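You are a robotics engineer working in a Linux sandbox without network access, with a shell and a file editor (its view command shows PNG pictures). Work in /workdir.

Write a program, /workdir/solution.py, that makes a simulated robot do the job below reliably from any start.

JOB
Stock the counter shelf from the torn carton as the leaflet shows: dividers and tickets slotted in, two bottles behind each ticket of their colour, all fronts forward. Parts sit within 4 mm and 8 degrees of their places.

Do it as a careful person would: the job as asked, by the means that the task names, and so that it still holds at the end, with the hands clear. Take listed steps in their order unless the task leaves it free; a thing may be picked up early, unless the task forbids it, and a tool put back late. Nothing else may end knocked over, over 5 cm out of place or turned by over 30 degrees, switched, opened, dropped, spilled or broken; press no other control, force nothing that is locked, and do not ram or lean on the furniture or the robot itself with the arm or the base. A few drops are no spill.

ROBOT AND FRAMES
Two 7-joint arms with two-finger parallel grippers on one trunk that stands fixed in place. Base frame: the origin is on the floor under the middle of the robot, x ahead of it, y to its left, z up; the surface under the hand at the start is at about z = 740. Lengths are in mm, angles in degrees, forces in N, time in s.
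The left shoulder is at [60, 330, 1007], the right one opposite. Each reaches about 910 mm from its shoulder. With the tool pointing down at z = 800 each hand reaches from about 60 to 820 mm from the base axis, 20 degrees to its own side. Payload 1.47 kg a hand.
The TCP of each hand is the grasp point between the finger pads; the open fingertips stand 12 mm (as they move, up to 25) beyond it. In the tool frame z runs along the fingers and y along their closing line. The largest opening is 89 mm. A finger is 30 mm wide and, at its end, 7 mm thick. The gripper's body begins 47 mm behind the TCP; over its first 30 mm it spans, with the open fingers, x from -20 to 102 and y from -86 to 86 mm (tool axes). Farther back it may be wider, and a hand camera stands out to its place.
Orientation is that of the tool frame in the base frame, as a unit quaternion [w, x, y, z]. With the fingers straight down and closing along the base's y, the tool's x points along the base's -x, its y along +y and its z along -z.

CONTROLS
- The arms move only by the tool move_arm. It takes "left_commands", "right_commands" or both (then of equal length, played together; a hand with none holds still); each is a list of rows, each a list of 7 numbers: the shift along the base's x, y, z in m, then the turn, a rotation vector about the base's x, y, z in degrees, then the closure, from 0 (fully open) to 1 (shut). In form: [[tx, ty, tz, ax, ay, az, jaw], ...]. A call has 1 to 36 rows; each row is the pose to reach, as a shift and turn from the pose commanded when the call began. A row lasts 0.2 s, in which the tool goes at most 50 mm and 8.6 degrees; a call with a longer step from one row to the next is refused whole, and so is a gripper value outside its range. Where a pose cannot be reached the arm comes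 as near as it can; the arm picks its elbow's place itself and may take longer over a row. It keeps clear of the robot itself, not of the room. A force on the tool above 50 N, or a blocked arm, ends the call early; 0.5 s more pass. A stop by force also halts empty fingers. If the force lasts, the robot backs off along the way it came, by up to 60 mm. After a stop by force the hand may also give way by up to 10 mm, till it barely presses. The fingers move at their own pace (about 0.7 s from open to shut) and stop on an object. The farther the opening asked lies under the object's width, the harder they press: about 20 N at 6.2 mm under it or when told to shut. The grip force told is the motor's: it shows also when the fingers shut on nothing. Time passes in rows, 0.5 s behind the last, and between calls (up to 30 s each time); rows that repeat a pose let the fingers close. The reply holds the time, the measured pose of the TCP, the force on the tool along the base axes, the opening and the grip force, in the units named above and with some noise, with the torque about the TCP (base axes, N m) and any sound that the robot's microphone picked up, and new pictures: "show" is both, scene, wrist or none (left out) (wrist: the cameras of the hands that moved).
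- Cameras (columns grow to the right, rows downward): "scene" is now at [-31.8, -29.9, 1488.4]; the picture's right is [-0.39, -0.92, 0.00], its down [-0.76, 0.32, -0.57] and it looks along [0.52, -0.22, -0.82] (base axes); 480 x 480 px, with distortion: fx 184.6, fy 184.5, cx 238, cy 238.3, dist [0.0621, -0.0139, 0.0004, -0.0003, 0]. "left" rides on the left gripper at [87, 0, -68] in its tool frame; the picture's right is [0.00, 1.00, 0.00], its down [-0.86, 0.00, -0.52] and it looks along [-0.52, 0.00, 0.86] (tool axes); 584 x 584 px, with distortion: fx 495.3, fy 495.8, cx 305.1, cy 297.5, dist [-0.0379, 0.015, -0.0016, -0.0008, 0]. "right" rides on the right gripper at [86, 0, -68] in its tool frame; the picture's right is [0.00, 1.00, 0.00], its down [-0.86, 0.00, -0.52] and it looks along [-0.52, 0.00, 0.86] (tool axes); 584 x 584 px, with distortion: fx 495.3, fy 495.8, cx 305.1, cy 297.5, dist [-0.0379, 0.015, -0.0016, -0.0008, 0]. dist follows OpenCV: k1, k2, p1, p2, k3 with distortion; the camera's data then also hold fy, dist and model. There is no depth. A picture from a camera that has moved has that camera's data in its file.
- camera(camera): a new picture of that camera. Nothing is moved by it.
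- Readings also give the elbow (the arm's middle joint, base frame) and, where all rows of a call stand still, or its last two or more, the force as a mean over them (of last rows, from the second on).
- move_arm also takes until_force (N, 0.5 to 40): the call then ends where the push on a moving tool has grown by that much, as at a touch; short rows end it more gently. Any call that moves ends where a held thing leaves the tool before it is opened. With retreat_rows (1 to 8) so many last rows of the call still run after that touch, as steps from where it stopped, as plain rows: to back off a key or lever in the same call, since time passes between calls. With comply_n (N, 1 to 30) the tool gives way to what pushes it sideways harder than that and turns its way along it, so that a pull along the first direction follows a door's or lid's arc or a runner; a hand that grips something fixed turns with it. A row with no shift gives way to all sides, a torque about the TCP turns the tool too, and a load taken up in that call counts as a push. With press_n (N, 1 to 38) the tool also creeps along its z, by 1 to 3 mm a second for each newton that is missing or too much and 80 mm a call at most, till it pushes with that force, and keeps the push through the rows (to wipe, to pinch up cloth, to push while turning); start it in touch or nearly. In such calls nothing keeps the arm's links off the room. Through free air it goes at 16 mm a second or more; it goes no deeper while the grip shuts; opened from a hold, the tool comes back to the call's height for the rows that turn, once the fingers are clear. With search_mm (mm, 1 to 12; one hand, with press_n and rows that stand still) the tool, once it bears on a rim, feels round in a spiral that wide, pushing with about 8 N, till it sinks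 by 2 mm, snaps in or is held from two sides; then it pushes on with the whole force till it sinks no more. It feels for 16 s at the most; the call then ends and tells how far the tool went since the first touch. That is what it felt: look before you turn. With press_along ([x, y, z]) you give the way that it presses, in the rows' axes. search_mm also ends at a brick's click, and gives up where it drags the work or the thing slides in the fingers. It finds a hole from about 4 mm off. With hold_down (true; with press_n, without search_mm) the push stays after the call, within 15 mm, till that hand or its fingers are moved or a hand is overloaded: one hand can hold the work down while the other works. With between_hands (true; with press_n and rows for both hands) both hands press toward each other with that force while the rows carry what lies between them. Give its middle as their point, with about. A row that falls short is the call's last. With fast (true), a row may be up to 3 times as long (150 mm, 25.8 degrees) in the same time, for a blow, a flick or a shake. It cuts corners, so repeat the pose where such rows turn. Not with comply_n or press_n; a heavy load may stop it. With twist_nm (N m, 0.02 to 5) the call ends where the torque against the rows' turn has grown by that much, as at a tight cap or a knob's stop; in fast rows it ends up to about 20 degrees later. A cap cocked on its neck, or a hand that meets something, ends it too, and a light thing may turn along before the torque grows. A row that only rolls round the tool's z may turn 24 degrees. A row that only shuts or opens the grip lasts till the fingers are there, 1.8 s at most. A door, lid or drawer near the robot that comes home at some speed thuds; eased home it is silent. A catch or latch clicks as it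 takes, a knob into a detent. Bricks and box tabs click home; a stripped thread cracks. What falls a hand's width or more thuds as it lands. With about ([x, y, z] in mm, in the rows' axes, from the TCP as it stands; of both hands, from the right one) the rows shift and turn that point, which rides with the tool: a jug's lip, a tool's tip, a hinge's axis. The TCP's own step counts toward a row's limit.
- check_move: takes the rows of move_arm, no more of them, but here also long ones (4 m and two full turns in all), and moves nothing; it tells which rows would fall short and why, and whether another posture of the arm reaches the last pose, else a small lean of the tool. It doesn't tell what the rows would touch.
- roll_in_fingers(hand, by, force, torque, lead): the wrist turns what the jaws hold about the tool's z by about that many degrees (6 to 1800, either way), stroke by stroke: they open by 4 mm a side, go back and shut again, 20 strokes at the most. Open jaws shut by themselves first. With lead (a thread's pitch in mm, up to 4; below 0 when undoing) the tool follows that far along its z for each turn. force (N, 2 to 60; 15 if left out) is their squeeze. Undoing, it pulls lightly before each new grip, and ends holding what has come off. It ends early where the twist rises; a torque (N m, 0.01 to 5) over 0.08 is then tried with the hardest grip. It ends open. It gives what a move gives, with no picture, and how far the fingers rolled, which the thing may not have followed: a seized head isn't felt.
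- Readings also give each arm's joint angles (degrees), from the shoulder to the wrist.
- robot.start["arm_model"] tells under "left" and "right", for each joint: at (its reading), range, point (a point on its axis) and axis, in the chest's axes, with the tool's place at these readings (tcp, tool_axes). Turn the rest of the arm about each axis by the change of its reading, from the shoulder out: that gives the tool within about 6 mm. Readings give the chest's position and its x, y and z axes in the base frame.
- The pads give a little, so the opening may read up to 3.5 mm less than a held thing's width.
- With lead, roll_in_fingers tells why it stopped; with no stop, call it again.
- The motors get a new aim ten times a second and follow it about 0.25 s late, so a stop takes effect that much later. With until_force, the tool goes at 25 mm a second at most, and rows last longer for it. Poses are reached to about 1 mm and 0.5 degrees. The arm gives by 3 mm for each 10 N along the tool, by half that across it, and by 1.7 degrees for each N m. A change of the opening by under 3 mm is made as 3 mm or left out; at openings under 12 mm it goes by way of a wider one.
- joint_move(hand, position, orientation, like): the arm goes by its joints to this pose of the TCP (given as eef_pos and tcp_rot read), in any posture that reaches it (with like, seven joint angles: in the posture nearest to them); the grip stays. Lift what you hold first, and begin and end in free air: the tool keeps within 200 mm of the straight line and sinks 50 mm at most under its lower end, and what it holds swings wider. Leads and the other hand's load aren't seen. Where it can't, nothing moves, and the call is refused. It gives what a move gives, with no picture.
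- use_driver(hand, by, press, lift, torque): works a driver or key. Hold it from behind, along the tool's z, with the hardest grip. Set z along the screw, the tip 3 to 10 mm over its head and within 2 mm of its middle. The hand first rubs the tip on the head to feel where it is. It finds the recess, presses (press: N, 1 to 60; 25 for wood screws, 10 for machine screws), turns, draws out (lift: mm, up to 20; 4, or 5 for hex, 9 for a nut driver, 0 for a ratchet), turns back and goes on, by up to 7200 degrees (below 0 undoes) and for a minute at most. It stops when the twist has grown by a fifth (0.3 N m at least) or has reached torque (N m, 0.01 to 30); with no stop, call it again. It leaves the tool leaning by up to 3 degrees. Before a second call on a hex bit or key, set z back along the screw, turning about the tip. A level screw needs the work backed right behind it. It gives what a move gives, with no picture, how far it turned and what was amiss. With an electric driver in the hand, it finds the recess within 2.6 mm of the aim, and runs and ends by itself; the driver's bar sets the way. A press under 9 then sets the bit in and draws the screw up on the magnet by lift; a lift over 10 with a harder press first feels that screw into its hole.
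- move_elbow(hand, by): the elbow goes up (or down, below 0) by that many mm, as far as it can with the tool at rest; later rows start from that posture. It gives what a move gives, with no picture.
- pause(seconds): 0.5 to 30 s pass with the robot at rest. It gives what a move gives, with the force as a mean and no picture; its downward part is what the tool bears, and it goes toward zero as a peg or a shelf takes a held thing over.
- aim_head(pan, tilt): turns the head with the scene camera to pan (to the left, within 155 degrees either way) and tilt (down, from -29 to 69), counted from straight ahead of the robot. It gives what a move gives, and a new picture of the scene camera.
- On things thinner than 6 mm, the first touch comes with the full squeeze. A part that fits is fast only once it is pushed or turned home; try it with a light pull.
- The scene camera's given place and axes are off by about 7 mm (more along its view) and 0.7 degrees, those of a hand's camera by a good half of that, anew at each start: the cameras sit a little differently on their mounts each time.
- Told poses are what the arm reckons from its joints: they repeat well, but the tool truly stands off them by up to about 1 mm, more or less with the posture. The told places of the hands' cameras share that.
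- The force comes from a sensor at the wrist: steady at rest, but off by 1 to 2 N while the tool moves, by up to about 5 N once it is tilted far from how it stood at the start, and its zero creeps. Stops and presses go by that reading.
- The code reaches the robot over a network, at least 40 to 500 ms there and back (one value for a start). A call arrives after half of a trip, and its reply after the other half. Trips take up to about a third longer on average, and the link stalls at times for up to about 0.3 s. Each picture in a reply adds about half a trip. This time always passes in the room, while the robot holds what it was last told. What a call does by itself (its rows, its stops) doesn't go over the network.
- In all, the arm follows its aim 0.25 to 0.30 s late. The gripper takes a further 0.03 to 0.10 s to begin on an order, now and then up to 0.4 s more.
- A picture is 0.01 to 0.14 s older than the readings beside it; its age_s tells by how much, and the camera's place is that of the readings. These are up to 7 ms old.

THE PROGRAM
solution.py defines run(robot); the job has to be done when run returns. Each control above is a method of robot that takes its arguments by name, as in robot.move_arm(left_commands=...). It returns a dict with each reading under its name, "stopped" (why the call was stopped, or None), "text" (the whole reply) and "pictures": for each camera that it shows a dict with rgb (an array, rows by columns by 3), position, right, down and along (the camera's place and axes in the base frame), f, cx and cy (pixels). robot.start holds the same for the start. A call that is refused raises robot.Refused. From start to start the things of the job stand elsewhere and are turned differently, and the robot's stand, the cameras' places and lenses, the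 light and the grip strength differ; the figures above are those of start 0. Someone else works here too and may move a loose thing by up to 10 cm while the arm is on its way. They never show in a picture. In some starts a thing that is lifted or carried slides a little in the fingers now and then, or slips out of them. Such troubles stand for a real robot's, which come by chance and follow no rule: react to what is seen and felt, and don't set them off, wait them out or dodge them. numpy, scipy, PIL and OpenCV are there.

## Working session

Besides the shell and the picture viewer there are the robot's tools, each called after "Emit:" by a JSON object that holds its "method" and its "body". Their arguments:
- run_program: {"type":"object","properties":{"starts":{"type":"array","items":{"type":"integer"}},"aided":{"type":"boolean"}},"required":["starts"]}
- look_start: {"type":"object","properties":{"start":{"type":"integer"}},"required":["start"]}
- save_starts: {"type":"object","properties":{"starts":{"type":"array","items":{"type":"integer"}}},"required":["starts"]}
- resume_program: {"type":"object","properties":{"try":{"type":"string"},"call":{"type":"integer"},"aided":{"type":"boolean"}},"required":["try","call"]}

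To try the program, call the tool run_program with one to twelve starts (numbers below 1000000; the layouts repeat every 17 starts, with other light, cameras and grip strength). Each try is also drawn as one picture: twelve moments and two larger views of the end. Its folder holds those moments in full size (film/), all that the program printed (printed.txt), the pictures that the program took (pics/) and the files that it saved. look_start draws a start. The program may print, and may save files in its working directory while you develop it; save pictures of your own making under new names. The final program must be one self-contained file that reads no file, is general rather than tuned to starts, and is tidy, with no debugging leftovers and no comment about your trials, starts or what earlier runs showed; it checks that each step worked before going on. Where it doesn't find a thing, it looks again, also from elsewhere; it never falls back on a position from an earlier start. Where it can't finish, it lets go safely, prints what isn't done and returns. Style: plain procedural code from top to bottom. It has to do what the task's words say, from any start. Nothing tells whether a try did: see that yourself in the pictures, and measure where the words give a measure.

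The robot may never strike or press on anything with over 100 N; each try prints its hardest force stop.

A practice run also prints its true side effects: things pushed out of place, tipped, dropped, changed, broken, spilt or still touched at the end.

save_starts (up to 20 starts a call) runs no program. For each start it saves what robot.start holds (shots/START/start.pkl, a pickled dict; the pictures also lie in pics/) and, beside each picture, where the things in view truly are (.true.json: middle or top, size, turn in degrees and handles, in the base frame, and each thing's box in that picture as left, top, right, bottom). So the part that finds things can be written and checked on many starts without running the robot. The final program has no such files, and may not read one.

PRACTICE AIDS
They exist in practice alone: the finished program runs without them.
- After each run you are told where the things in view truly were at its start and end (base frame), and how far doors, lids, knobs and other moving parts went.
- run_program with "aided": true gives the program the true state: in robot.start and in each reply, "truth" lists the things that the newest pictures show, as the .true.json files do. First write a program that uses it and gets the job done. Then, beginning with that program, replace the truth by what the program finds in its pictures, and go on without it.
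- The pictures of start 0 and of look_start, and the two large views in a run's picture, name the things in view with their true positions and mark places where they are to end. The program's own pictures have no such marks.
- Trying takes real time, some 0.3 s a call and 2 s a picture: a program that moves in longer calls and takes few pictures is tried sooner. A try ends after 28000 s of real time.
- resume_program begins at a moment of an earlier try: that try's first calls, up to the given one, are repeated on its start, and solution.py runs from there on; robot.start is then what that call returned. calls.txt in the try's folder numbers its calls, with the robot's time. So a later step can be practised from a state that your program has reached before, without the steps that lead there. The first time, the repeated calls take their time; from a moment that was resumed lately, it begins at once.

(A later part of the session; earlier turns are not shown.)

```bash
cd /workdir && cat src/f_travel.py src/g_looking.py
```

```text
# ------------------------------------------------------------------ keeping clear of things

MAP_CORNER = np.array([0, -1100])
MAP_SIZE = np.array([1200, 1700])
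CLEAR_SPOT = np.array([480.0, -330.0, 1130.0])
WALLS = (440.0, -605.0)  # the back and right walls, from the middle of the shelf
WRIST_POINTS = np.array([turn(Y, angle) @ (55, y, 0) for angle in range(0, 360, 20) for y in range(-100, 101, 10)])


def relief(things):
    """The height of the highest thing over each square millimetre of the table."""
    heights = np.full(MAP_SIZE, table_height(), np.float32)
    boxes = boxes_of(things)
    for box, ends in zip(boxes, corners(boxes)[..., :2]):
        (x0, y0), (x1, y1) = (np.clip(end - MAP_CORNER, 0, MAP_SIZE).astype(int) for end in (ends.min(0), ends.max(0) + 1))
        start = (lattice(np.arange(x0, x1) + MAP_CORNER[0], np.arange(y0, y1) + MAP_CORNER[1], [0.0])[:, :, 0] - box[3]) @ box[:3].T
        low, high = ((side * box[4] - start) / (box[:3, 2] + 1e-9) for side in (-1, 1))
        enter, leave = np.minimum(low, high).max(2), np.maximum(low, high).min(2)
        heights[x0:x1, y0:y1] = np.maximum(heights[x0:x1, y0:y1], np.where(enter < leave, leave, 0))
    return heights


def widened(heights, margin):
    return cv2.dilate(heights, np.ones((2 * margin + 1, 2 * margin + 1), np.uint8))


def height_at(heights, points):
    cells = np.clip(np.round(points[..., :2]) - MAP_CORNER, 0, MAP_SIZE - 1).astype(int)
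    return heights[cells[..., 0], cells[..., 1]]


def skin_of(boxes, spacing):
    """Points all over the faces of the boxes."""
    points = []
    for box in boxes:
        grid = lattice(*(np.linspace(-1, 1, int(2 * half / spacing) + 2) for half in box[4])).reshape(-1, 3)
        points.append(box[3] + (grid[abs(grid).max(1) == 1] * box[4]) @ box[:3])
    return np.concatenate(points)


@functools.cache
def hand_points(width):
    return np.concatenate([skin_of(finger_boxes(width), 5), skin_of(PALM_BOXES, 8)])


def headroom(pose, points, heights):
    """How far the wrist and the points, carried by the tool at this pose, are above the relief."""
    points = np.r_[apply(pose, points), apply(wrist_of(pose), WRIST_POINTS)]
    if world["shelf"]["pose"] is not None:
        x, y, _ = apply(inverse(world["shelf"]["pose"]), points).T
        if x.max() > WALLS[0] or y.min() < WALLS[1]:
            return -np.inf
    return (points[:, 2] - height_at(heights, points)).min()


def route(end, points, heights, bow):
    """Up, across in a bow and down again, just so high that the points stay above the relief."""
    start = commanded_pose()
    aside = heading(bearing(end[:3, 3] - start[:3, 3] + X * 0.1) + 90)
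    level = min(start[2, 3], end[2, 3])
    while level < 1260:
        first, last = (shifted(pose, Z * max(0, level - pose[2, 3])) for pose in (start, end))
        line = [first] + between(first, last)
        across = [shifted(pose, aside * bow * np.sin(t)) for pose, t in zip(line, np.linspace(0, np.pi, len(line)))]
        up, across, down = ([eased(pose, pose[:3, 3]) for pose in leg] for leg in (between(start, first), across, between(last, end)))
        lack = -min(headroom(pose, points, heights) for pose in across)
        if min(pose[0, 3] for pose in across) < min(start[0, 3], end[0, 3], TABLE_FRONT + 90) - 1:
            return None
        if lack <= 0:
            return up + across + across[-1:] + down[:-1] + [end]
        level += min(lack + 3, 60)
    return None


def travel(end, width=None, load=None):
    """Take the hand, and what it holds, over everything to the pose. Returns what move returns."""
    heights = widened(relief(others(load)), 16)
    points = hand_points(round(max(width or 0, opening())))
    if load is not None:
        points = np.concatenate([points, skin_of(placed(load["shape"]["boxes"], inverse(load["grip"])), 8)])
    floor = table_height() + (140 if load is None or load["kind"] == "bottle" else 0)
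    bows = (0, 70, -70, 140, -140)
    routes = (route(end, points, np.maximum(heights, floor) + 32, bow) for bow in bows)
    routes = (poses for poses in routes if poses)
    if load is None:
        poses = next(routes, None)
    else:
        poses = min(routes, default=None, key=lambda poses: np.sum(
            1 + ((height_at(heights, np.array(poses)[:, :3, 3]) - table_height()) / 45) ** 2))
    return move(poses, width) if poses else "short"


def straighten_arm():
    """Bring back an elbow that has drifted to one side, or a wrist that has flipped. The hand swings wide meanwhile, so it first goes high."""
    for _ in range(3):
        joints = world["reply"]["right_joint angles"]
        if (abs(joints[2]) < 45 or abs(joints[1]) < 10) and joints[5] > 0:
            return
        yaw = float(np.clip(yaw_and_swing(commanded_pose())[0], -290, -40))
        travel(frame(CLEAR_SPOT, tool_rotation(yaw)))
        if measured_pose()[2, 3] < table_height() + 260:
            return
        x, y, z, w = Rotation.from_matrix(tool_rotation(yaw)).as_quat().tolist()
        try:
            world["reply"] = world["robot"].joint_move(hand="right", position=CLEAR_SPOT.tolist(), orientation=[w, x, y, z],
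                                                       like=[0.0, -10.0, 0.0, 105.0, 0.0, 80.0, -yaw - 180])
        except world["robot"].Refused:
            return
        world["aim"] = told_pose()


# ------------------------------------------------------------------ looking

# Places of the hand for an overview (x, y, yaw). Those on the right are counted from the shelf's y.
LEFT_OUTLOOKS = ((450, -200, -20), (380, 120, -30), (450, 150, -60), (410, -80, -90), (380, -110, -60), (580, -110, -60), (450, -140, -100))
RIGHT_OUTLOOKS = ((600, -200, -120), (640, -290, -160), (560, -60, -200), (630, -80, -250), (410, -280, -270), (340, -300, -310),
                  (480, -360, -330), (560, -360, -320))
# Close looks at the fixtures (kind, yaw, tilt).
CLOSE_LOOKS = (("shelf", -275, 52), ("shelf", -240, 25), ("shelf", -170, 31), ("shelf", -130, 52), ("shelf", -90, 25), ("shelf", -50, 52),
               ("shelf", -25, 31), ("rack", -10, 52), ("rack", -10, 25), ("rack", -60, 52), ("rack", -90, 25), ("rack", -130, 52),
               ("rack", -170, 31), ("rack", -240, 31))
LEAST_SCORE = {"shelf": 0.7, "rack": 0.3, "carton": 0.2, "leaflet": 0.2}


def snapshot():
    return view_from(world["robot"].camera(camera="right")["pictures"]["right"])


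def look_from(poses):
    views = []
    for pose in poses:
        travel(pose, WIDE_OPEN)
        views.append(snapshot())
        straighten_arm()
    return views


def outlooks(places, shift):
    poses = [frame((x + shift[0], y + shift[1], 1150), tool_rotation(yaw, -Y * 9)) for x, y, yaw in places]
    return [eased(pose, pose[:3, 3]) for pose in poses]


def overview(shift=(0, 0)):
    """Views of the whole table. The shelf is found on the way, as it tells where the wall is."""
    views = look_from(outlooks(LEFT_OUTLOOKS, shift))
    if world["shelf"]["pose"] is None:
        score, pose = locate("shelf", views)
        if score < LEAST_SCORE["shelf"]:
            return views
        world["shelf"]["pose"] = pose
    return views + look_from(outlooks(RIGHT_OUTLOOKS, (shift[0], world["shelf"]["pose"][1, 3] + shift[1])))


def find_fixtures():
    """Find shelf, rack, carton and leaflet. Returns the views, or None if one stays unfound."""
    views = []
    for shift in ((0, 0), (60, 50), (-30, -50)):
        views += overview(shift)
        for kind in MARKS:
            score, pose = locate(kind, views)
            world[kind]["pose"] = pose if score > LEAST_SCORE[kind] else None
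        if all(world[kind]["pose"] is not None for kind in MARKS):
            return views
    return None


def fill_rack():
    """Take the dividers and tickets to stand in the rack's sockets."""
    for plate, pose in zip(parts("divider") + parts("ticket"), socket_poses("divider") + socket_poses("ticket")):
        plate["pose"] = pose


def fit_stands(views):
    """Fit shelf and rack together with the camera's seat and the joints' zeros. Their parallel edges can be mistaken, so each is also tried shifted."""
    stands = [world["shelf"], world["rack"]]
    for stages in (((4, 14), (4, 8)), ROUGH[1:] + FINE, FINE * 2, FINE * 2):
        fill_rack()
        fit(stands, views, stages, calibrate=True)
        for stand in stands:
            tried = []
            for stand["pose"] in [shifted(stand["pose"], shift) for shift in (0, 5 * X, -5 * X, 5 * Y, -5 * Y)]:
                fill_rack()
                fit([stand], views, FINE)
                tried.append((edge_support(stand, views), stand["pose"]))
            stand["pose"] = max(tried, key=lambda entry: entry[0])[1]
    fill_rack()


def calibrate():
    """Look at shelf and rack from close by, in many postures of the arm, and fit them. Returns the views, or None on a poor fit."""
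    views = []
    for aside in (0, -25):
        poses = [viewpoint(apply(world[kind]["pose"], Z * 35), yaw + aside, tilt, 295 + tilt) for kind, yaw, tilt in CLOSE_LOOKS]
        heights = np.maximum(widened(relief(others()), 30), table_height() + 145)
        views += look_from([pose for pose in poses if reachable(pose) and headroom(pose, hand_points(WIDE_OPEN), heights) > 20])
        fit_stands(views)
        support = min(edge_support(world[kind], views) for kind in ("shelf", "rack"))
        print("CAL", len(views), round(support, 2), world["zeros"].round(2), world["shelf"]["pose"][:3, 3].round(1), world["rack"]["pose"][:3, 3].round(1))
        if support > 0.8:
            break
    return views if support > SURE else None


def read_tickets(views):
    """Give each ticket in the rack the colour that it shows."""
    tickets = parts("ticket")
    shares = np.zeros((len(tickets), len(LANES)))
    for (i, ticket), (j, colour) in itertools.product(enumerate(tickets), enumerate(LANES)):
        ticket["colour"] = colour
        shares[i, j] = colour_support(ticket, showing(ticket, views))
    for i, j in zip(*optimize.linear_sum_assignment(-shares)):
        tickets[i]["colour"] = list(LANES)[j]


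def find_bottles(views):
    voxels = voxels_of(views)
    for upright, bottle in itertools.product((True, False), parts("bottle")):
        if bottle["pose"] is None:
            search_bottle(bottle, views, voxels, upright)


def vantages(part):
    """Three viewpoints: one that shows a face of the part well, and two that are as unlike it as can be."""
    middle = middle_of(part)
    points = apply(part["pose"], part["shape"]["mesh"][1:-1, 2::5].reshape(-1, 3))
    boxes, heights = boxes_of(others(part)), widened(relief(others()), 16)
    poses = [viewpoint(middle, yaw, tilt, 300) for yaw, tilt in itertools.product(range(0, 360, 15), (20, 35, 50, 60))]
    poses = [pose for pose in poses if reachable(pose) and headroom(pose, hand_points(WIDE_OPEN), heights) > 32]
    if not poses:
        return []
    eyes = np.array([apply(pose, LENS) for pose in poses])
    sights = unit(eyes - middle)
    frontal = sights @ -part["pose"][:3, 1]
    merit = (0.4 + abs(frontal)) * np.array([1.1 - screened(eye, points, boxes).mean() for eye in eyes])
    chosen = [np.argmax(merit * (1 + 0.2 * np.sign(frontal)))]
    for _ in range(2):
        chosen.append(np.argmax(merit * np.linalg.norm(sights[:, None] - sights[chosen], axis=2).min(1)))
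    poses = sorted((poses[i] for i in chosen), key=lambda pose: yaw_and_swing(pose)[0])
    now, low, high = (yaw_and_swing(pose)[0] for pose in (commanded_pose(), poses[0], poses[-1]))
    return poses if abs(now - low) < abs(now - high) else poses[::-1]


def inspect(part):
    """Look at the part from close by and bring its pose and facing up to date. False if it is not there."""
    part["views"] = look_from(vantages(part))
    if refit(part, part["views"]) < SURE:
        return False
    read_facing(part, part["views"])
    return True
```

```bash
cd /workdir && cat src/h_planning.py
```

```text
# ------------------------------------------------------------------ choosing a grip

HOVER = 80.0
TICKET_DROP = 7.0  # the fingers do not fit beside a ticket's slot, so it is let go this far above its seat
FAIR_COST = {"divider": 35, "ticket": 20, "bottle": 34}
ROOM = ((1, 7, 11), (2, 9, 7), (4, 14, 3), (6, 20, 0))  # margin round the fingers, their opening beyond the part, cost
PADS = {  # closing axis, middle of the pads on the part (x, z), cost
    "bottle": [(Y, 0, z, cost) for z, cost in ((87, 0), (95, 1), (75, 3), (102, 5), (110, 11), (122, 18), (137, 26))]
    + [(X, 0, z, cost) for z, cost in ((75, 25), (87, 26), (60, 26), (100, 30), (40, 34), (120, 40))],
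    "divider": [(Y, x, z, abs(x) / 2 + abs(z - 30) / 2) for x in (0, -20, 20, -45, 45, -62, 62) for z in (30, 38, 46, 18, 56, 2)]
    + [(Z, x, 29, 30 + abs(x) / 3) for x in (0, -15, 15, -30, 30, -42, 42)],
    "ticket": [(Y, x, z, abs(x) / 2 + min(2 * abs(z - 33), 24)) for x in (0, -12, 12, -25, 25) for z in (31, 33, 35, 37, 40, 42, 21, 10, 0)]
    + [(X, 0, z, 30 + abs(z - 28) / 2) for z in (28, 21, 35, 14, 7)] + [(Z, x, 21, 34 + abs(x) / 2) for x in (0, -9, 9, -17, 17)],
}
# How far below the middle of a lying part the fingers reach when they take it by its sides, and the cost.
DEPTHS = {"bottle": ((11, 0), (5, 6)), "divider": ((4, 0), (1, 4)), "ticket": ((4, 0), (1, 4))}


def width_at(part, axis, height):
    mesh = part["shape"]["mesh"][1:-1]
    if axis[2]:
        return part["shape"]["height"]
    return 2 * np.interp(height + np.array([-12, 0, 12]), mesh[:, 0, 2], (mesh @ axis).max(1)).max()


def grips(part):
    """The ways to take the part from above.

    Each has the tool's pose on the part once it is held (grip) and before the fingers have
    turned it straight (entry), the part's width between the pads and the gap needed to get there.
    """
    found, up = [], part["pose"][2, :3]
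    lying = abs(up[1]) > 0.6
    for axis, x, z, cost in PADS[part["kind"]]:
        width, by_faces = width_at(part, axis, z), bool(axis[1])
        twists = (0,)
        if part["kind"] == "bottle":
            twists = (0, -15, 15, -30, 30) if by_faces and tilt_of(up) < 1 else (0, -25, 25) if abs(up[2]) < 0.15 else twists
        depths = DEPTHS[part["kind"]] if lying and not by_faces else ((np.inf, 0),) * (by_faces or part["kind"] == "bottle")
        if abs(axis @ up) > 0.9:
            continue
        ways = [turn(axis, angle) @ (-Y if axis[2] else -Z) for angle in range(-180, 180, 5)]
        for way, flip, twist, (depth, shallowness) in itertools.product([way for way in ways if tilt_of(Z * -(way @ up)) < 66], (-1, 1), twists, depths):
            rotation = np.transpose([cross(flip * axis, way), flip * axis, way])
            excess = max(0, 12 * abs(way[1]) + 14 * abs(rotation[1, 0]) - depth)
            grip = frame((x, excess * np.sign(up[1]), z) + way * (12 - fingertip(width)), rotation)
            found.append(dict(cost=cost + abs(twist) + shallowness + (tilt_of(Z * -(way @ up)) / 12) ** 2, grip=grip,
                              entry=turned_about(grip, turn(up, twist), Z * z), width=width, gap=width + abs(twist) * 0.75,
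                              exact=by_faces and not twist, edgewise=not by_faces and part["kind"] != "bottle"))
    return found


def effort_at(pose, rise, choice, maps):
    """How awkward it is to come to the pose along the fingers, to open them there and to rise from it, and how far they may open."""
    best = (np.inf, None)
    if not (reachable(pose) and reachable(pose @ frame(-Z * HOVER)) and reachable(shifted(pose, Z * rise))):
        return best
    strain = max(0, 280 - stretch(pose)) / 10 + max(0, abs(yaw_and_swing(pose)[0] - azimuth(pose[:3, 3]) + 168) - 110) / 8
    for (_, extra, tightness), heights in zip(ROOM, maps):
        opened = round(min(choice["gap"] + extra, WIDE_OPEN))
        if any(headroom(pose @ frame(-Z * back), hand_points(jaws), heights) < 0.8
               for back, jaws in ((0, opened), (0, round(choice["width"])), (HOVER / 2, opened), (HOVER, opened))):
            break
        best = (strain + tightness, opened)
    return best


def plan_for(part, goals, exact, ignored=()):
    """The cheapest way to take the part to one of the goals (cost, pose), or None. After setbacks, chance has a say among the goals."""
    choices = [choice for choice in grips(part) if choice["exact"] or not exact]
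    if not goals or not choices:
        return None
    heights = relief(others(part, *ignored))
    maps = [widened(heights, margin) for margin, _, _ in ROOM]
    body, palm = grown(part["shape"]["boxes"], 3), skin_of(PALM_BOXES[:3], 10)
    drop = TICKET_DROP if exact and part["kind"] == "ticket" and not is_near(part, goals[0][1]) else 0
    leans = np.degrees(np.arccos(np.clip(-np.array([choice["grip"][:3, 2] for choice in choices]) @ np.array([pose[2, :3] for _, pose in goals]).T, -1, 1)))
    costs = np.add.outer([choice["cost"] for choice in choices], [cost for cost, _ in goals]) + (leans / 12) ** 2
    costs[leans >= (50 if exact else 66)] = np.inf
    costs += world["random"].uniform(0, 10 * min(part["setbacks"], 2), len(goals))
    best, least = None, np.inf
    for i, j in zip(*np.unravel_index(costs.argsort(axis=None, kind="stable"), costs.shape)):
        choice, goal = choices[i], goals[j][1]
        if costs[i, j] >= least:
            break
        if "opened" not in choice:
            choice["effort"], choice["opened"] = effort_at(part["pose"] @ choice["entry"], 30, choice, maps)
            choice["effort"] += np.inf if choice["opened"] and within(apply(choice["grip"], palm), body).any() else 0
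        if costs[i, j] + choice["effort"] < least:
            target = shifted(goal @ choice["grip"], Z * drop)
            effort, released = effort_at(target, 90, choice, maps)
            if costs[i, j] + choice["effort"] + effort < least:
                least = costs[i, j] + choice["effort"] + effort
                best = dict(choice, cost=least, released=released, goal=goal, target=target)
    return best


def parking_spots(part, room):
    """A few free spots on the table, each with its cost: well within reach, away from shelf and rack and from where the part was in the way."""
    spots = lattice(np.arange(TABLE_FRONT + 50 + room, 720, 20), np.arange(-800, 0, 20), [table_height()]).reshape(-1, 3)
    span = np.linalg.norm((spots - SHOULDER)[:, :2], axis=1)
    heights, fixtures = relief(others(part)), relief([world["shelf"], world["rack"]])
    costs = np.linalg.norm(spots - middle_of(part), axis=1) / 80 + np.maximum(0, 380 - span) / 20
    for margin, cost, relevant in ((room, np.inf, heights), (room + 25, 6, heights), (90, 8, fixtures), (130, 3, fixtures)):
        costs[height_at(widened(relevant, margin), spots) > table_height() + 1] += cost
    for spot in part["shunned"]:
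        costs[np.linalg.norm((spots - spot)[:, :2], axis=1) < 100] += 20
    costs[(span > 650) | (apply(inverse(world["shelf"]["pose"]), spots)[:, 1] < WALLS[1] + 130)] = np.inf
    return [(costs[i], spots[i]) for i in np.argsort(costs)[:25:5]]


def standing_goals(part, quarter_turns=(0,)):
    """Where the part can be stood and taken up again: a bottle on the table, a plate in a free socket of the rack."""
    if part["kind"] == "bottle":
        return [(cost + abs(heading(yaw)[1]), standing(*spot, yaw)) for cost, spot in parking_spots(part, 45) for yaw in range(0, 360, 30)]
    half_width, _, half_height = part["shape"]["boxes"][0, 4]
    stances = [frame(Z * (half_width if quarters else half_height), turn(Z, yaw) @ turn(Y, 90 * quarters)) @ frame(-Z * half_height)
               for quarters in quarter_turns for yaw in (0, 180)]
    return [(max(0, np.linalg.norm((socket[:3, 3] - SHOULDER)[:2]) - 660) / 5, socket @ stance) for socket in free_sockets(part) for stance in stances]


def lying_goals(part):
    """Where the part can be laid on the table: on a face or, a bottle, on its narrow side. The side that is up now stays up."""
    half, up = (corners(part["shape"]["boxes"]).max((0, 1)) * (1, 1, 0.5)), part["pose"][2, :3]
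    stances = [frame(Z * half[1], turn(X, np.copysign(90, up[1])))]
    if part["kind"] == "bottle" and abs(up[0]) > 0.5:
        stances.append(frame(Z * half[0], turn(Y, np.copysign(90, -up[0]))))
    return [(cost, standing(*spot, yaw) @ stance @ frame(-Z * half[2]))
            for cost, spot in parking_spots(part, 42 if part["kind"] == "ticket" else 80)[:3:2] for stance in stances for yaw in range(0, 360, 45)]


def leading_to(part, goals, further):
    """Those of the goals from which one of the further goals can be reached, with that move's cost added."""
    plans = [plan_for(dict(part, pose=pose), further, False, [part] + parts("bottle")) for _, pose in goals]
    return [(cost + plan["cost"], pose) for (cost, pose), plan in zip(goals, plans) if plan]


def stages(part, place):
    """The goals for the part's next move, best first: its place, else stances from which it can be gripped better.

    Each comes with whether it is the place itself, and the cost from which the next ones are preferred.
    """
    direct = place is not None and part["faced"]
    if direct:
        yield goals_at(place, part), True, np.inf if is_near(part, place["pose"]) else FAIR_COST[part["kind"]] + 15 * part["moves"]
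    goals = standing_goals(part)
    yield goals, False, np.inf
    if direct:
        yield goals_at(place, part), True, np.inf
    if not plan_for(part, [(0, shifted(part["pose"], Z * 10))], False, parts("bottle")):
        return
    if part["kind"] != "bottle":
        stances = standing_goals(part, (-1, 1))
        on_end = leading_to(part, stances, goals)
        yield on_end, False, np.inf
        yield leading_to(part, [stance for stance in stances if not any(stance[1] is pose for _, pose in on_end)], on_end), False, np.inf
        goals = goals + [(cost + 40, pose) for cost, pose in on_end]
    yield leading_to(part, lying_goals(part), goals), False, np.inf


def ways_out(part, heights):
    """The straight shifts by which a fallen part can slide to a more open spot within reach, best first."""
    middle, skin = middle_of(part), skin_of(placed(grown(part["shape"]["boxes"], -1.5), part["pose"]), 6)
    room = cv2.distanceTransform(np.uint8(heights < floor_under(middle) + 10), cv2.DIST_L2, 3)

    def merit(shift):
        x, y, _ = middle + shift
        to_wall = apply(inverse(world["shelf"]["pose"]), middle + shift)[1] - WALLS[1]
        return min(height_at(room, middle + shift), to_wall, x - TABLE_FRONT, 125) - max(0, np.hypot(x - SHOULDER[0], y - SHOULDER[1]) - 640)

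    def caught(shift):
        return np.sum(height_at(heights, skin + shift) > skin[:, 2] + 1)

    ways = []
    for way in range(0, 360, 10):
        shifts = list(itertools.takewhile(lambda shift: caught(shift) <= caught(0), np.outer(np.arange(5, 250, 5), heading(way))))
        ways += [max(shifts[4:], key=lambda shift: merit(shift) - np.linalg.norm(shift) / 12)] if shifts[4:] else []
    return sorted(ways, key=lambda shift: np.linalg.norm(shift) / 12 - merit(shift))


def drag_plan(part):
    """The pose in which the shut fingers press on top of a fallen part, and the shift that takes it into the open. None if there is none."""
    heights = relief(others(part))
    own, near = relief([part]), widened(heights, 3)
    spots = apply(part["pose"], np.outer((0.47, 0.3, 0.65, 0.12, 0.88), Z) * part["shape"]["height"])
    spots[:, 2] = height_at(widened(own, 3), spots)
    for shift in ways_out(part, heights)[:12]:
        for spot, lean, yaw in itertools.product(spots, (0, 15, 30, 45, 60), range(0, 360, 15)):
            rotation = turn(heading(azimuth(spot) - 90), lean) @ tool_rotation(azimuth(spot) - 180 + wrapped(yaw))
            start = frame(spot, rotation) @ frame(-Z * fingertip(0))
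            path = [shifted(start, Z * 50)] + [shifted(start, shift * t) for t in np.linspace(0, 1, 8)]
            if all(reachable(pose) and headroom(pose, hand_points(0), near) > 0.5 for pose in path):
                return start, shift
    return None


def shelf_places():
    """What goes where, with the leaflet's step: dividers, tickets, back row, front row."""
    steps = [[("divider", None, standing(0, y, SHELF_FLOOR, 0)) for y in DIVIDER_SLOTS[::-1]],
             [("ticket", colour, standing(TICKET_SLOT[0], y, TICKET_SLOT[1], -90)) for colour, y in LANES.items()]]
    steps += [[("bottle", colour, standing(x, y, SHELF_FLOOR, -90)) for colour, y in LANES.items()] for x in BOTTLE_ROWS]
    return [dict(step=step, kind=kind, colour=colour, pose=world["shelf"]["pose"] @ pose, tries=0)
            for step, spots in enumerate(steps) for kind, colour, pose in spots]


def offset_from(part, place):
    """How far the part is from the place, in distance and angle. A divider may stand either way round."""
    middle = frame(Z * part["shape"]["height"] / 2)
    turns = (0, 180) if part["kind"] == "divider" else (0,)
    return min((difference(part["pose"] @ standing(0, 0, 0, yaw) @ middle, place["pose"] @ middle) for yaw in turns), key=lambda pair: pair[1])


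def goals_at(place, part):
    """Where to set the part down for this place.

    A bottle may be set down short of its place, where the one behind it leaves the fingers more room, and be eased back later.
    """
    if place["kind"] == "divider":
        return [(0, place["pose"] @ standing(0, 0, 0, yaw)) for yaw in (0, 180)]
    if place["kind"] == "ticket":
        return [(0, place["pose"])]
    shorts = (0,) if is_near(part, place["pose"]) else (0, 4, 8, 11)
    return [(min(short, 4 + short / 4), place["pose"] @ frame(-Y * short)) for short in shorts]


def is_near(part, pose):
    """Whether the part can be eased into the pose without being lifted out."""
    distance, angle = difference(part["pose"], pose)
    if part["kind"] == "bottle":
        return distance < 18 and angle < 30 and tilt_of(part["pose"][:3, 2]) < 1
    return distance < 4 and angle < 14
```

```bash
cd /workdir && cat src/i_handling.py src/y_run.py dev_head.py
```

```text
# ------------------------------------------------------------------ handling

def withdraw(width):
    """Open the fingers, draw them back and rise over everything."""
    move([], width, hold=3)
    back = commanded_pose() @ frame(-Z * HOVER)
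    high = shifted(back, Z * max(0, table_height() + 225 - back[2, 3]))
    move([eased(pose, pose[:3, 3]) for pose in [back] + between(back, high)], step=27)


def take(part, plan):
    """Grip the part, after a last look from just over it. False if it is not held."""
    if travel(part["pose"] @ plan["entry"] @ frame(-Z * HOVER), plan["opened"]):
        return False
    view = snapshot()
    part["views"].append(view)
    refit(part, part["views"])
    print("HOVER", round(edge_support(part, [view]), 2))
    part["doubted"] = edge_support(part, [view]) < 0.45 and not part["doubted"]
    if part["doubted"]:
        return False
    entry = part["pose"] @ plan["entry"]
    growth = fingertip(plan["width"]) - fingertip(plan["opened"])
    move([entry @ frame(-Z * HOVER), entry @ frame(Z * (growth + 3) * plan["edgewise"])], step=4, until_force=3 if plan["edgewise"] else 5)
    depth = (inverse(entry) @ measured_pose())[2, 3]
    if plan["edgewise"] and depth > -4:
        # The fingertips have found what the plate lies on. They grow longer as they shut, so they back off by that much.
        deeper = frame(Z * (depth - growth))
        plan.update(grip=plan["grip"] @ deeper, target=plan["target"] @ deeper)
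        move([entry @ deeper])
        print("EDGE", round(depth - growth, 1))
    if depth > -4:
        move([], 0, hold=3)
        if max(0.8, plan["width"] - 5) < opening() < plan["gap"] + 4:
            part["grip"] = plan["grip"]
            return True
    print("MISS", round(depth, 1), opening())
    withdraw(plan["opened"])
    return False


def lower(part, target):
    """Carry the held part over the target and let it down until it stands. Returns None, or what went amiss."""
    heights = widened(relief(others(part)), 8)
    rise = 32 - headroom(target, skin_of(placed(part["shape"]["boxes"], inverse(part["grip"])), 8), heights)
    clear_of_wall = -3 * world["shelf"]["pose"][:3, 0] * (part["kind"] == "divider")
    trouble = travel(shifted(target, Z * rise + clear_of_wall), load=part)
    if trouble:
        return trouble
    path = [shifted(target, shift) for shift in (Z * rise + clear_of_wall, Z * min(rise, 48) + clear_of_wall, Z * min(rise, 48))]
    trouble = move(path + [shifted(target, -Z * (0 if part["kind"] == "ticket" else 4))], step=3, until_force=4)
    early = measured_pose()[2, 3] - target[2, 3]
    print("DOWN", trouble, round(early, 1))
    if trouble == "touch" and early > (40 if part["kind"] == "bottle" else 2):
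        trouble = move([], press_n=8, search_mm=7, press_along=[0, 0, -1])
        early = measured_pose()[2, 3] - target[2, 3]
        print("SEARCH", trouble, round(early, 1))
    return "lost" if trouble == "lost" else "caught" if early > 40 else None


def drag(part, start, shift):
    """Press lightly on a fallen part with the shut fingers and slide it by the shift."""
    move([], 0, hold=3)
    if not travel(shifted(start, Z * 50), 0):
        if move([shifted(start, -Z * 14)], step=3, until_force=3) == "touch":
            move([shifted(commanded_pose(), shift)], step=8, press_n=6, press_along=[0, 0, -1])
            part.update(pose=shifted(part["pose"], (measured_pose() - start)[:3, 3] * (1, 1, 0)), moves=part["moves"] + 1)
        move([eased(pose, pose[:3, 3]) for pose in between(commanded_pose(), shifted(commanded_pose(), Z * 200))], step=27)
    part["views"] = []


def transfer(part, plan):
    """Move the part as planned. Returns "missed", "lost", "put back" or "set down"."""
    if not take(part, plan):
        return "missed"
    source, target = commanded_pose(), plan["target"]
    near = is_near(part, plan["goal"])
    if near:
        trouble = move([shifted(source, Z), shifted(target, Z), target], step=2, until_force=10)
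    else:
        trouble = lower(part, target)
    put_back = trouble in ("caught", "short", "touch")
    if put_back:
        trouble = lower(part, source)
        plan = dict(plan, goal=source @ inverse(plan["grip"]), released=plan["opened"])
    part["pose"] = (measured_pose() @ inverse(plan["grip"])) if trouble == "lost" else plan["goal"]
    by_body = plan["exact"] and plan["grip"][2, 3] < 130
    unslid = trouble is None and abs(measured_pose()[2, 3] - target[2, 3]) < 2
    part.update(views=[], moves=part["moves"] + 1, squared=unslid and (by_body or part["squared"]), leeway=near * min(part["leeway"] + 0.2, 1))
    withdraw(plan["released"])
    return "lost" if trouble == "lost" else "put back" if put_back else "set down"


# ------------------------------------------------------------------ the job

MOST_TRIES = 14
KINDS = ("divider", "ticket", "bottle")


def suits(part, place):
    return (part["kind"], part["colour"]) == (place["kind"], place["colour"])


def sits_at(part, place):
    """Whether the part is in the place.

    The aim is well inside the tolerance. The part's leeway widens it with each correction, and fully once the part has passed.
    A ticket gets more, as its slot lets it lean by over 7 degrees but never by 8.
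    """
    if not (suits(part, place) and part["faced"]):
        return False
    distance, angle = offset_from(part, place)
    return distance < 2.1 + 1.2 * part["leeway"] and angle < 4.3 + (4.7 if part["kind"] == "ticket" else 2.7) * part["leeway"]


def open_places():
    return [place for place in world["places"] if not any(sits_at(part, place) for part in parts(*KINDS))]


def is_loose(part):
    return not any(sits_at(part, place) for place in world["places"])


def forget(part):
    """Give up the part's pose, and note where it was last."""
    world["mishap"] = middle_of(part)
    part.update(pose=None, last_pose=part["pose"], faced=False, evidence=0.0, squared=False, views=[], leeway=0.0)


def recheck(views):
    """See that each part is still where it was. One that seems to have moved is inspected, and forgotten if it is gone."""
    for part in parts(*KINDS):
        before = part["pose"]
        if before is None:
            continue
        score = refit(part, showing(part, views))
        distance, angle = offset_from(part, dict(pose=before))
        print("RECHECK", part["kind"], part["colour"], round(score, 2), round(distance, 1), round(angle, 1)) if score < SURE or distance > 1.8 or angle > 6 else None
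        if score >= SURE and distance < 1.8 and angle < 6:
            part["pose"] = before
        elif score >= SURE and is_loose(part) and not part["views"] and not part["moves"]:
            continue
        elif not inspect(part):
            forget(part)


def take_stock(spot):
    """Look round the spot and over the whole table, check what is known, and search for all that is missing."""
    spot = np.r_[spot[:2], table_height() + 30]
    views = look_from([viewpoint(spot, yaw, 25, 400) for yaw in azimuth(spot) - np.array([255, 180, 105, 30])]) + overview()
    fit_carton(views)
    recheck(views)
    missing = [part for part in parts(*KINDS) if part["pose"] is None]
    find_bottles(views)
    for part in missing:
        if part["kind"] != "bottle":
            search_plate(part, views, spot)
        part["setbacks"] += part["pose"] is None
    world["mishap"] = None
    print("STOCK", [(p["kind"], p["colour"], None if p["pose"] is None else (middle_of(p).round().tolist(), round(tilt_of(p["pose"][:3, 2])))) for p in missing])


def blocker_of(part, goals, exact, plan, movable):
    """One of the movable parts without which this part would be much easier to move, or None."""
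    ends = np.array([middle_of(part), goals[0][1][:3, 3]])[:, :2]
    gaps = [np.linalg.norm(ends - middle_of(other)[:2], axis=1).min() for other in movable]
    near = [movable[i] for i in np.argsort(gaps) if gaps[i] < 220][:4]
    for count in range(1, len(near) + 1):
        easier = plan_for(part, goals, exact, near[:count])
        if easier and (plan is None or easier["cost"] < plan["cost"] - 12):
            return near[count - 1]
    return None


def advance(part, place=None, depth=0):
    """One move that brings the part to its place, or to where it can be gripped better, or another part out of its way."""
    if not part["views"] and not inspect(part):
        return forget(part)
    if place and sits_at(part, place):
        return
    bottles = [other for other in others(part) if other["kind"] == "bottle"]
    for movable, choices in zip(([bottle for bottle in bottles if is_loose(bottle)], bottles), itertools.tee(stages(part, place))):
        for goals, exact, limit in choices:
            plan = plan_for(part, goals, exact)
            blocker = blocker_of(part, goals, exact, plan, movable) if goals and depth < 2 and (plan is None or plan["cost"] > 12) else None
            if blocker and (plan is None or not blocker["setbacks"]):
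                blocker["shunned"].append(middle_of(blocker))
                advance(blocker, None, depth + 1)
                part.update(views=[], setbacks=part["setbacks"] + (blocker["setbacks"] > 0))
                return
            if plan and plan["cost"] < limit:
                print("PLAN", part["kind"], part["colour"], exact, round(plan["cost"], 1), plan["grip"][:3, 3].round(), "lean", round(tilt_of(-(part["pose"] @ plan["entry"])[:3, 2])), round(tilt_of(-(plan["goal"] @ plan["grip"])[:3, 2])), plan["opened"], plan["released"], plan["goal"][:3, 3].round())
                outcome = transfer(part, plan)
                part["setbacks"] = part["setbacks"] + 1 if outcome in ("missed", "put back") and not part["doubted"] else 0
                if outcome == "lost" or not inspect(part):
                    print("RESULT lost")
                    return forget(part)
                print("RESULT", outcome, part["faced"], np.round(offset_from(part, place), 1) if place else "")
                return
    print("NOPLAN", part["kind"], part["colour"], middle_of(part).round(), len(_LOG))
    part.update(views=[], setbacks=part["setbacks"] + 1)
    way_out = drag_plan(part) if tilt_of(part["pose"][:3, 2]) > 20 and part["setbacks"] > 1 else None
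    if way_out:
        print("DRAG", way_out[0][:3, 3].round(), round(tilt_of(-way_out[0][:3, 2])), way_out[1].round())
        drag(part, *way_out)
        if not inspect(part):
            forget(part)
        print("RESULT", None if part["pose"] is None else middle_of(part).round())


def next_job():
    """The next place and the part for it. Within a step of the leaflet, a part that gives trouble waits for the others."""
    jobs = [(place["step"], part["setbacks"], number, np.inf if part["pose"] is None else offset_from(part, place)[0], place, part)
            for number, place in enumerate(open_places()) for part in parts(*KINDS) if suits(part, place) and is_loose(part)]
    return min(jobs, key=lambda job: job[:4])[4:]


def stock_shelf():
    """Fill the open places. False if one of them has to be given up."""
    while open_places():
        place, part = next_job()
        place["tries"] += 1
        if place["tries"] > MOST_TRIES:
            return False
        if world["mishap"] is not None:
            take_stock(world["mishap"])
        elif part["pose"] is None:
            take_stock((world["carton"]["pose"] if part["last_pose"] is None else part["last_pose"])[:3, 3])
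        else:
            advance(part, place)
            if sits_at(part, place):
                part["leeway"] = 1.0
    return True


def review():
    """Look at the stocked shelf from all round and check each part anew."""
    shelf = world["shelf"]["pose"]
    sides = ((-60, -30), (60, -20), (0, -90), (0, -170), (0, -260))
    recheck(look_from([viewpoint(apply(shelf, (-20, y, 80)), yaw, 40, 380) for y, yaw in sides]))


def finish():
    """Stock the shelf until a review finds all in place, and tell what had to be given up."""
    while stock_shelf():
        review()
        if not open_places():
            break
    for place in open_places():
        print("Not done:", place["colour"] or "a", place["kind"], "is not in its place.")


def run(robot):
    world.update(robot=robot, reply=robot.start, arm=robot.start["arm_model"]["right"], jaw=0.0, mount=np.eye(4), zeros=np.zeros(7),
                 casts=[], places=[], mishap=None)
    world.update({kind: new_thing(kind, None) for kind in MARKS}, aim=told_pose())
    world["things"] = [world[kind] for kind in MARKS] + [new_thing(kind, None) for kind in ["divider"] * 3 + ["ticket"] * 4]
    world["things"] += [new_thing("bottle", None, colour) for colour in LANES for _ in range(2)]
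    stow_left_arm()
    views = find_fixtures()
    close_views = calibrate() if views else None
    if not close_views:
        print("Nothing is done: the shelf, the rack, the carton or the leaflet was not found.")
        return
    read_tickets(close_views)
    fit_carton(views + close_views)
    find_bottles(views + close_views)
    world["places"] = shelf_places()
    finish()

# ---- development wrapper
import pickle as _pk, time as _tm, traceback as _tb
_LOG = []
class _Rec:
    def __init__(s, r):
        s._r = r; s.start = r.start; s.Refused = r.Refused; s._keep('start', {}, r.start)
    def _keep(s, name, kw, rep):
        d = dict(rep)
        d['pictures'] = {k: {**p, 'rgb': cv2.imencode('.png', p['rgb'])[1]} for k, p in rep.get('pictures', {}).items()}
        d['state'] = ([(t['kind'], t['colour'], t['pose'], t['faced']) for t in world.get('things', [])], world.get('mount'), world.get('aim')); d['zeros'] = world.get('zeros')
        _LOG.append((name, kw, d))
    def __getattr__(s, name):
        def f(**kw):
            try: rep = getattr(s._r, name)(**kw)
            except s.Refused as e:
                _LOG.append((name, kw, {'refused': str(e)})); print('  REFUSED', name, e); raise
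            s._keep(name, kw, rep)
            if 'right_eef_pos' in rep:
                ex = [l[:230].replace('the force on the tool changed by as much as was asked', 'TOUCH').split('; the commanded pose now')[0] for l in rep['text'].split('\n') if not l.startswith(('left_', 'right_', 'chest', 'head', 'time_s', 'right joints', 'stops so far'))]
                print(f"  #{len(_LOG)-1} t{rep['time_s']} {name[:5]} {rep['right_eef_pos']} w{rep['right_gripper_width']} F{rep['right_wrist_force']} j{np.round(rep['right_joint angles']).astype(int).tolist()}", 'PIC' if rep.get('pictures') else '', ex or '')
            elif name == 'check_move' and 'short' in rep['text']: print('  check', rep['text'][:200])
            return rep
        return f
_run = run
def run(robot):
    t = _tm.process_time()
    try: _run(_Rec(robot))
    except Exception: print('CRASH', _tb.format_exc())
    _pk.dump(_LOG, open('log.pkl', 'wb')); print('CPU', round(_tm.process_time() - t)); print('\n' * 3000)
```

```bash
cd /workdir && cat par.sh && cat sh.sh && (timeout 500 ./par.sh sim.py flip 4 2>&1 | tail -40)
```

```text
#!/bin/bash
f=$1; shift
OMP_NUM_THREADS=1 timeout 570 python3 $f 0 "$@" > /tmp/a.txt 2>&1 & OMP_NUM_THREADS=1 timeout 570 python3 $f 1 "$@" > /tmp/b.txt 2>&1; wait; sort /tmp/a.txt /tmp/b.txt
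#!/bin/bash
# summary of a try; calls are shown only by the kind of their remark
python3 - "$1" "${2:-200}" <<'PY'
import sys,re
out=[];seen=''
for l in open(sys.argv[1]+'/printed.txt'):
    l=l.rstrip()
    if not l: continue
    m=re.match(r'  #(\d+) ',l)
    if m:
        tags=[t for t,k in (('LEANT','leant'),('REACH','out of reach'),('thud','thud'),('left','left the tool'),('FORCE','force on the tool was'),('BLOCK','blocked')) if k in l]
        if tags and tags!=seen: out[-1]+=f" #{m[1]}:"+'+'.join(tags)
        seen=tags or (seen if 'REACH' in seen else ''); last=m[1]; continue
    l=re.sub(r'np.float64|set down ','',l); l=re.sub(r'\.0?(?=[ \],])','',l); l=re.sub(' +',' ',l).replace('[ ','[').replace("'",'')
    l=re.sub(r'^HOVER','H',l); l=re.sub(r'^RESULT','R',l); l=re.sub(r'^DOWN( None)?','D',l)
    if l.startswith('RECHECK'):
        if float(l.split()[-3])>=0.7 and 'ticket' in l: continue
    if re.match(r'(DRAG|H |D |FACING|SEARCH|R |EDGE|MISS|CUT)',l) and out: out[-1]+=' | '+l; continue
    out.append(re.sub('^PLAN',f'#{last}',l) if out else l); seen=''
for l in out: print(l[:int(sys.argv[2])])
PY
  0 d rack [630.   0.] at [ 0. 58. 37.] tilt 90 OK  d45/45 d50/40 15
  1 d rack [580.  50.] at [-0. 58. 37.] tilt 90 OK  d45/45 d50/40 14
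  2 t rack [630.   0.] at [-25. -72.  29.] tilt 90 OK  t45/45 t40/50 22
  3 t rack [630.  -0.] at [-25. -72.  29.] tilt 90 OK  t45/45 t40/50 19
```

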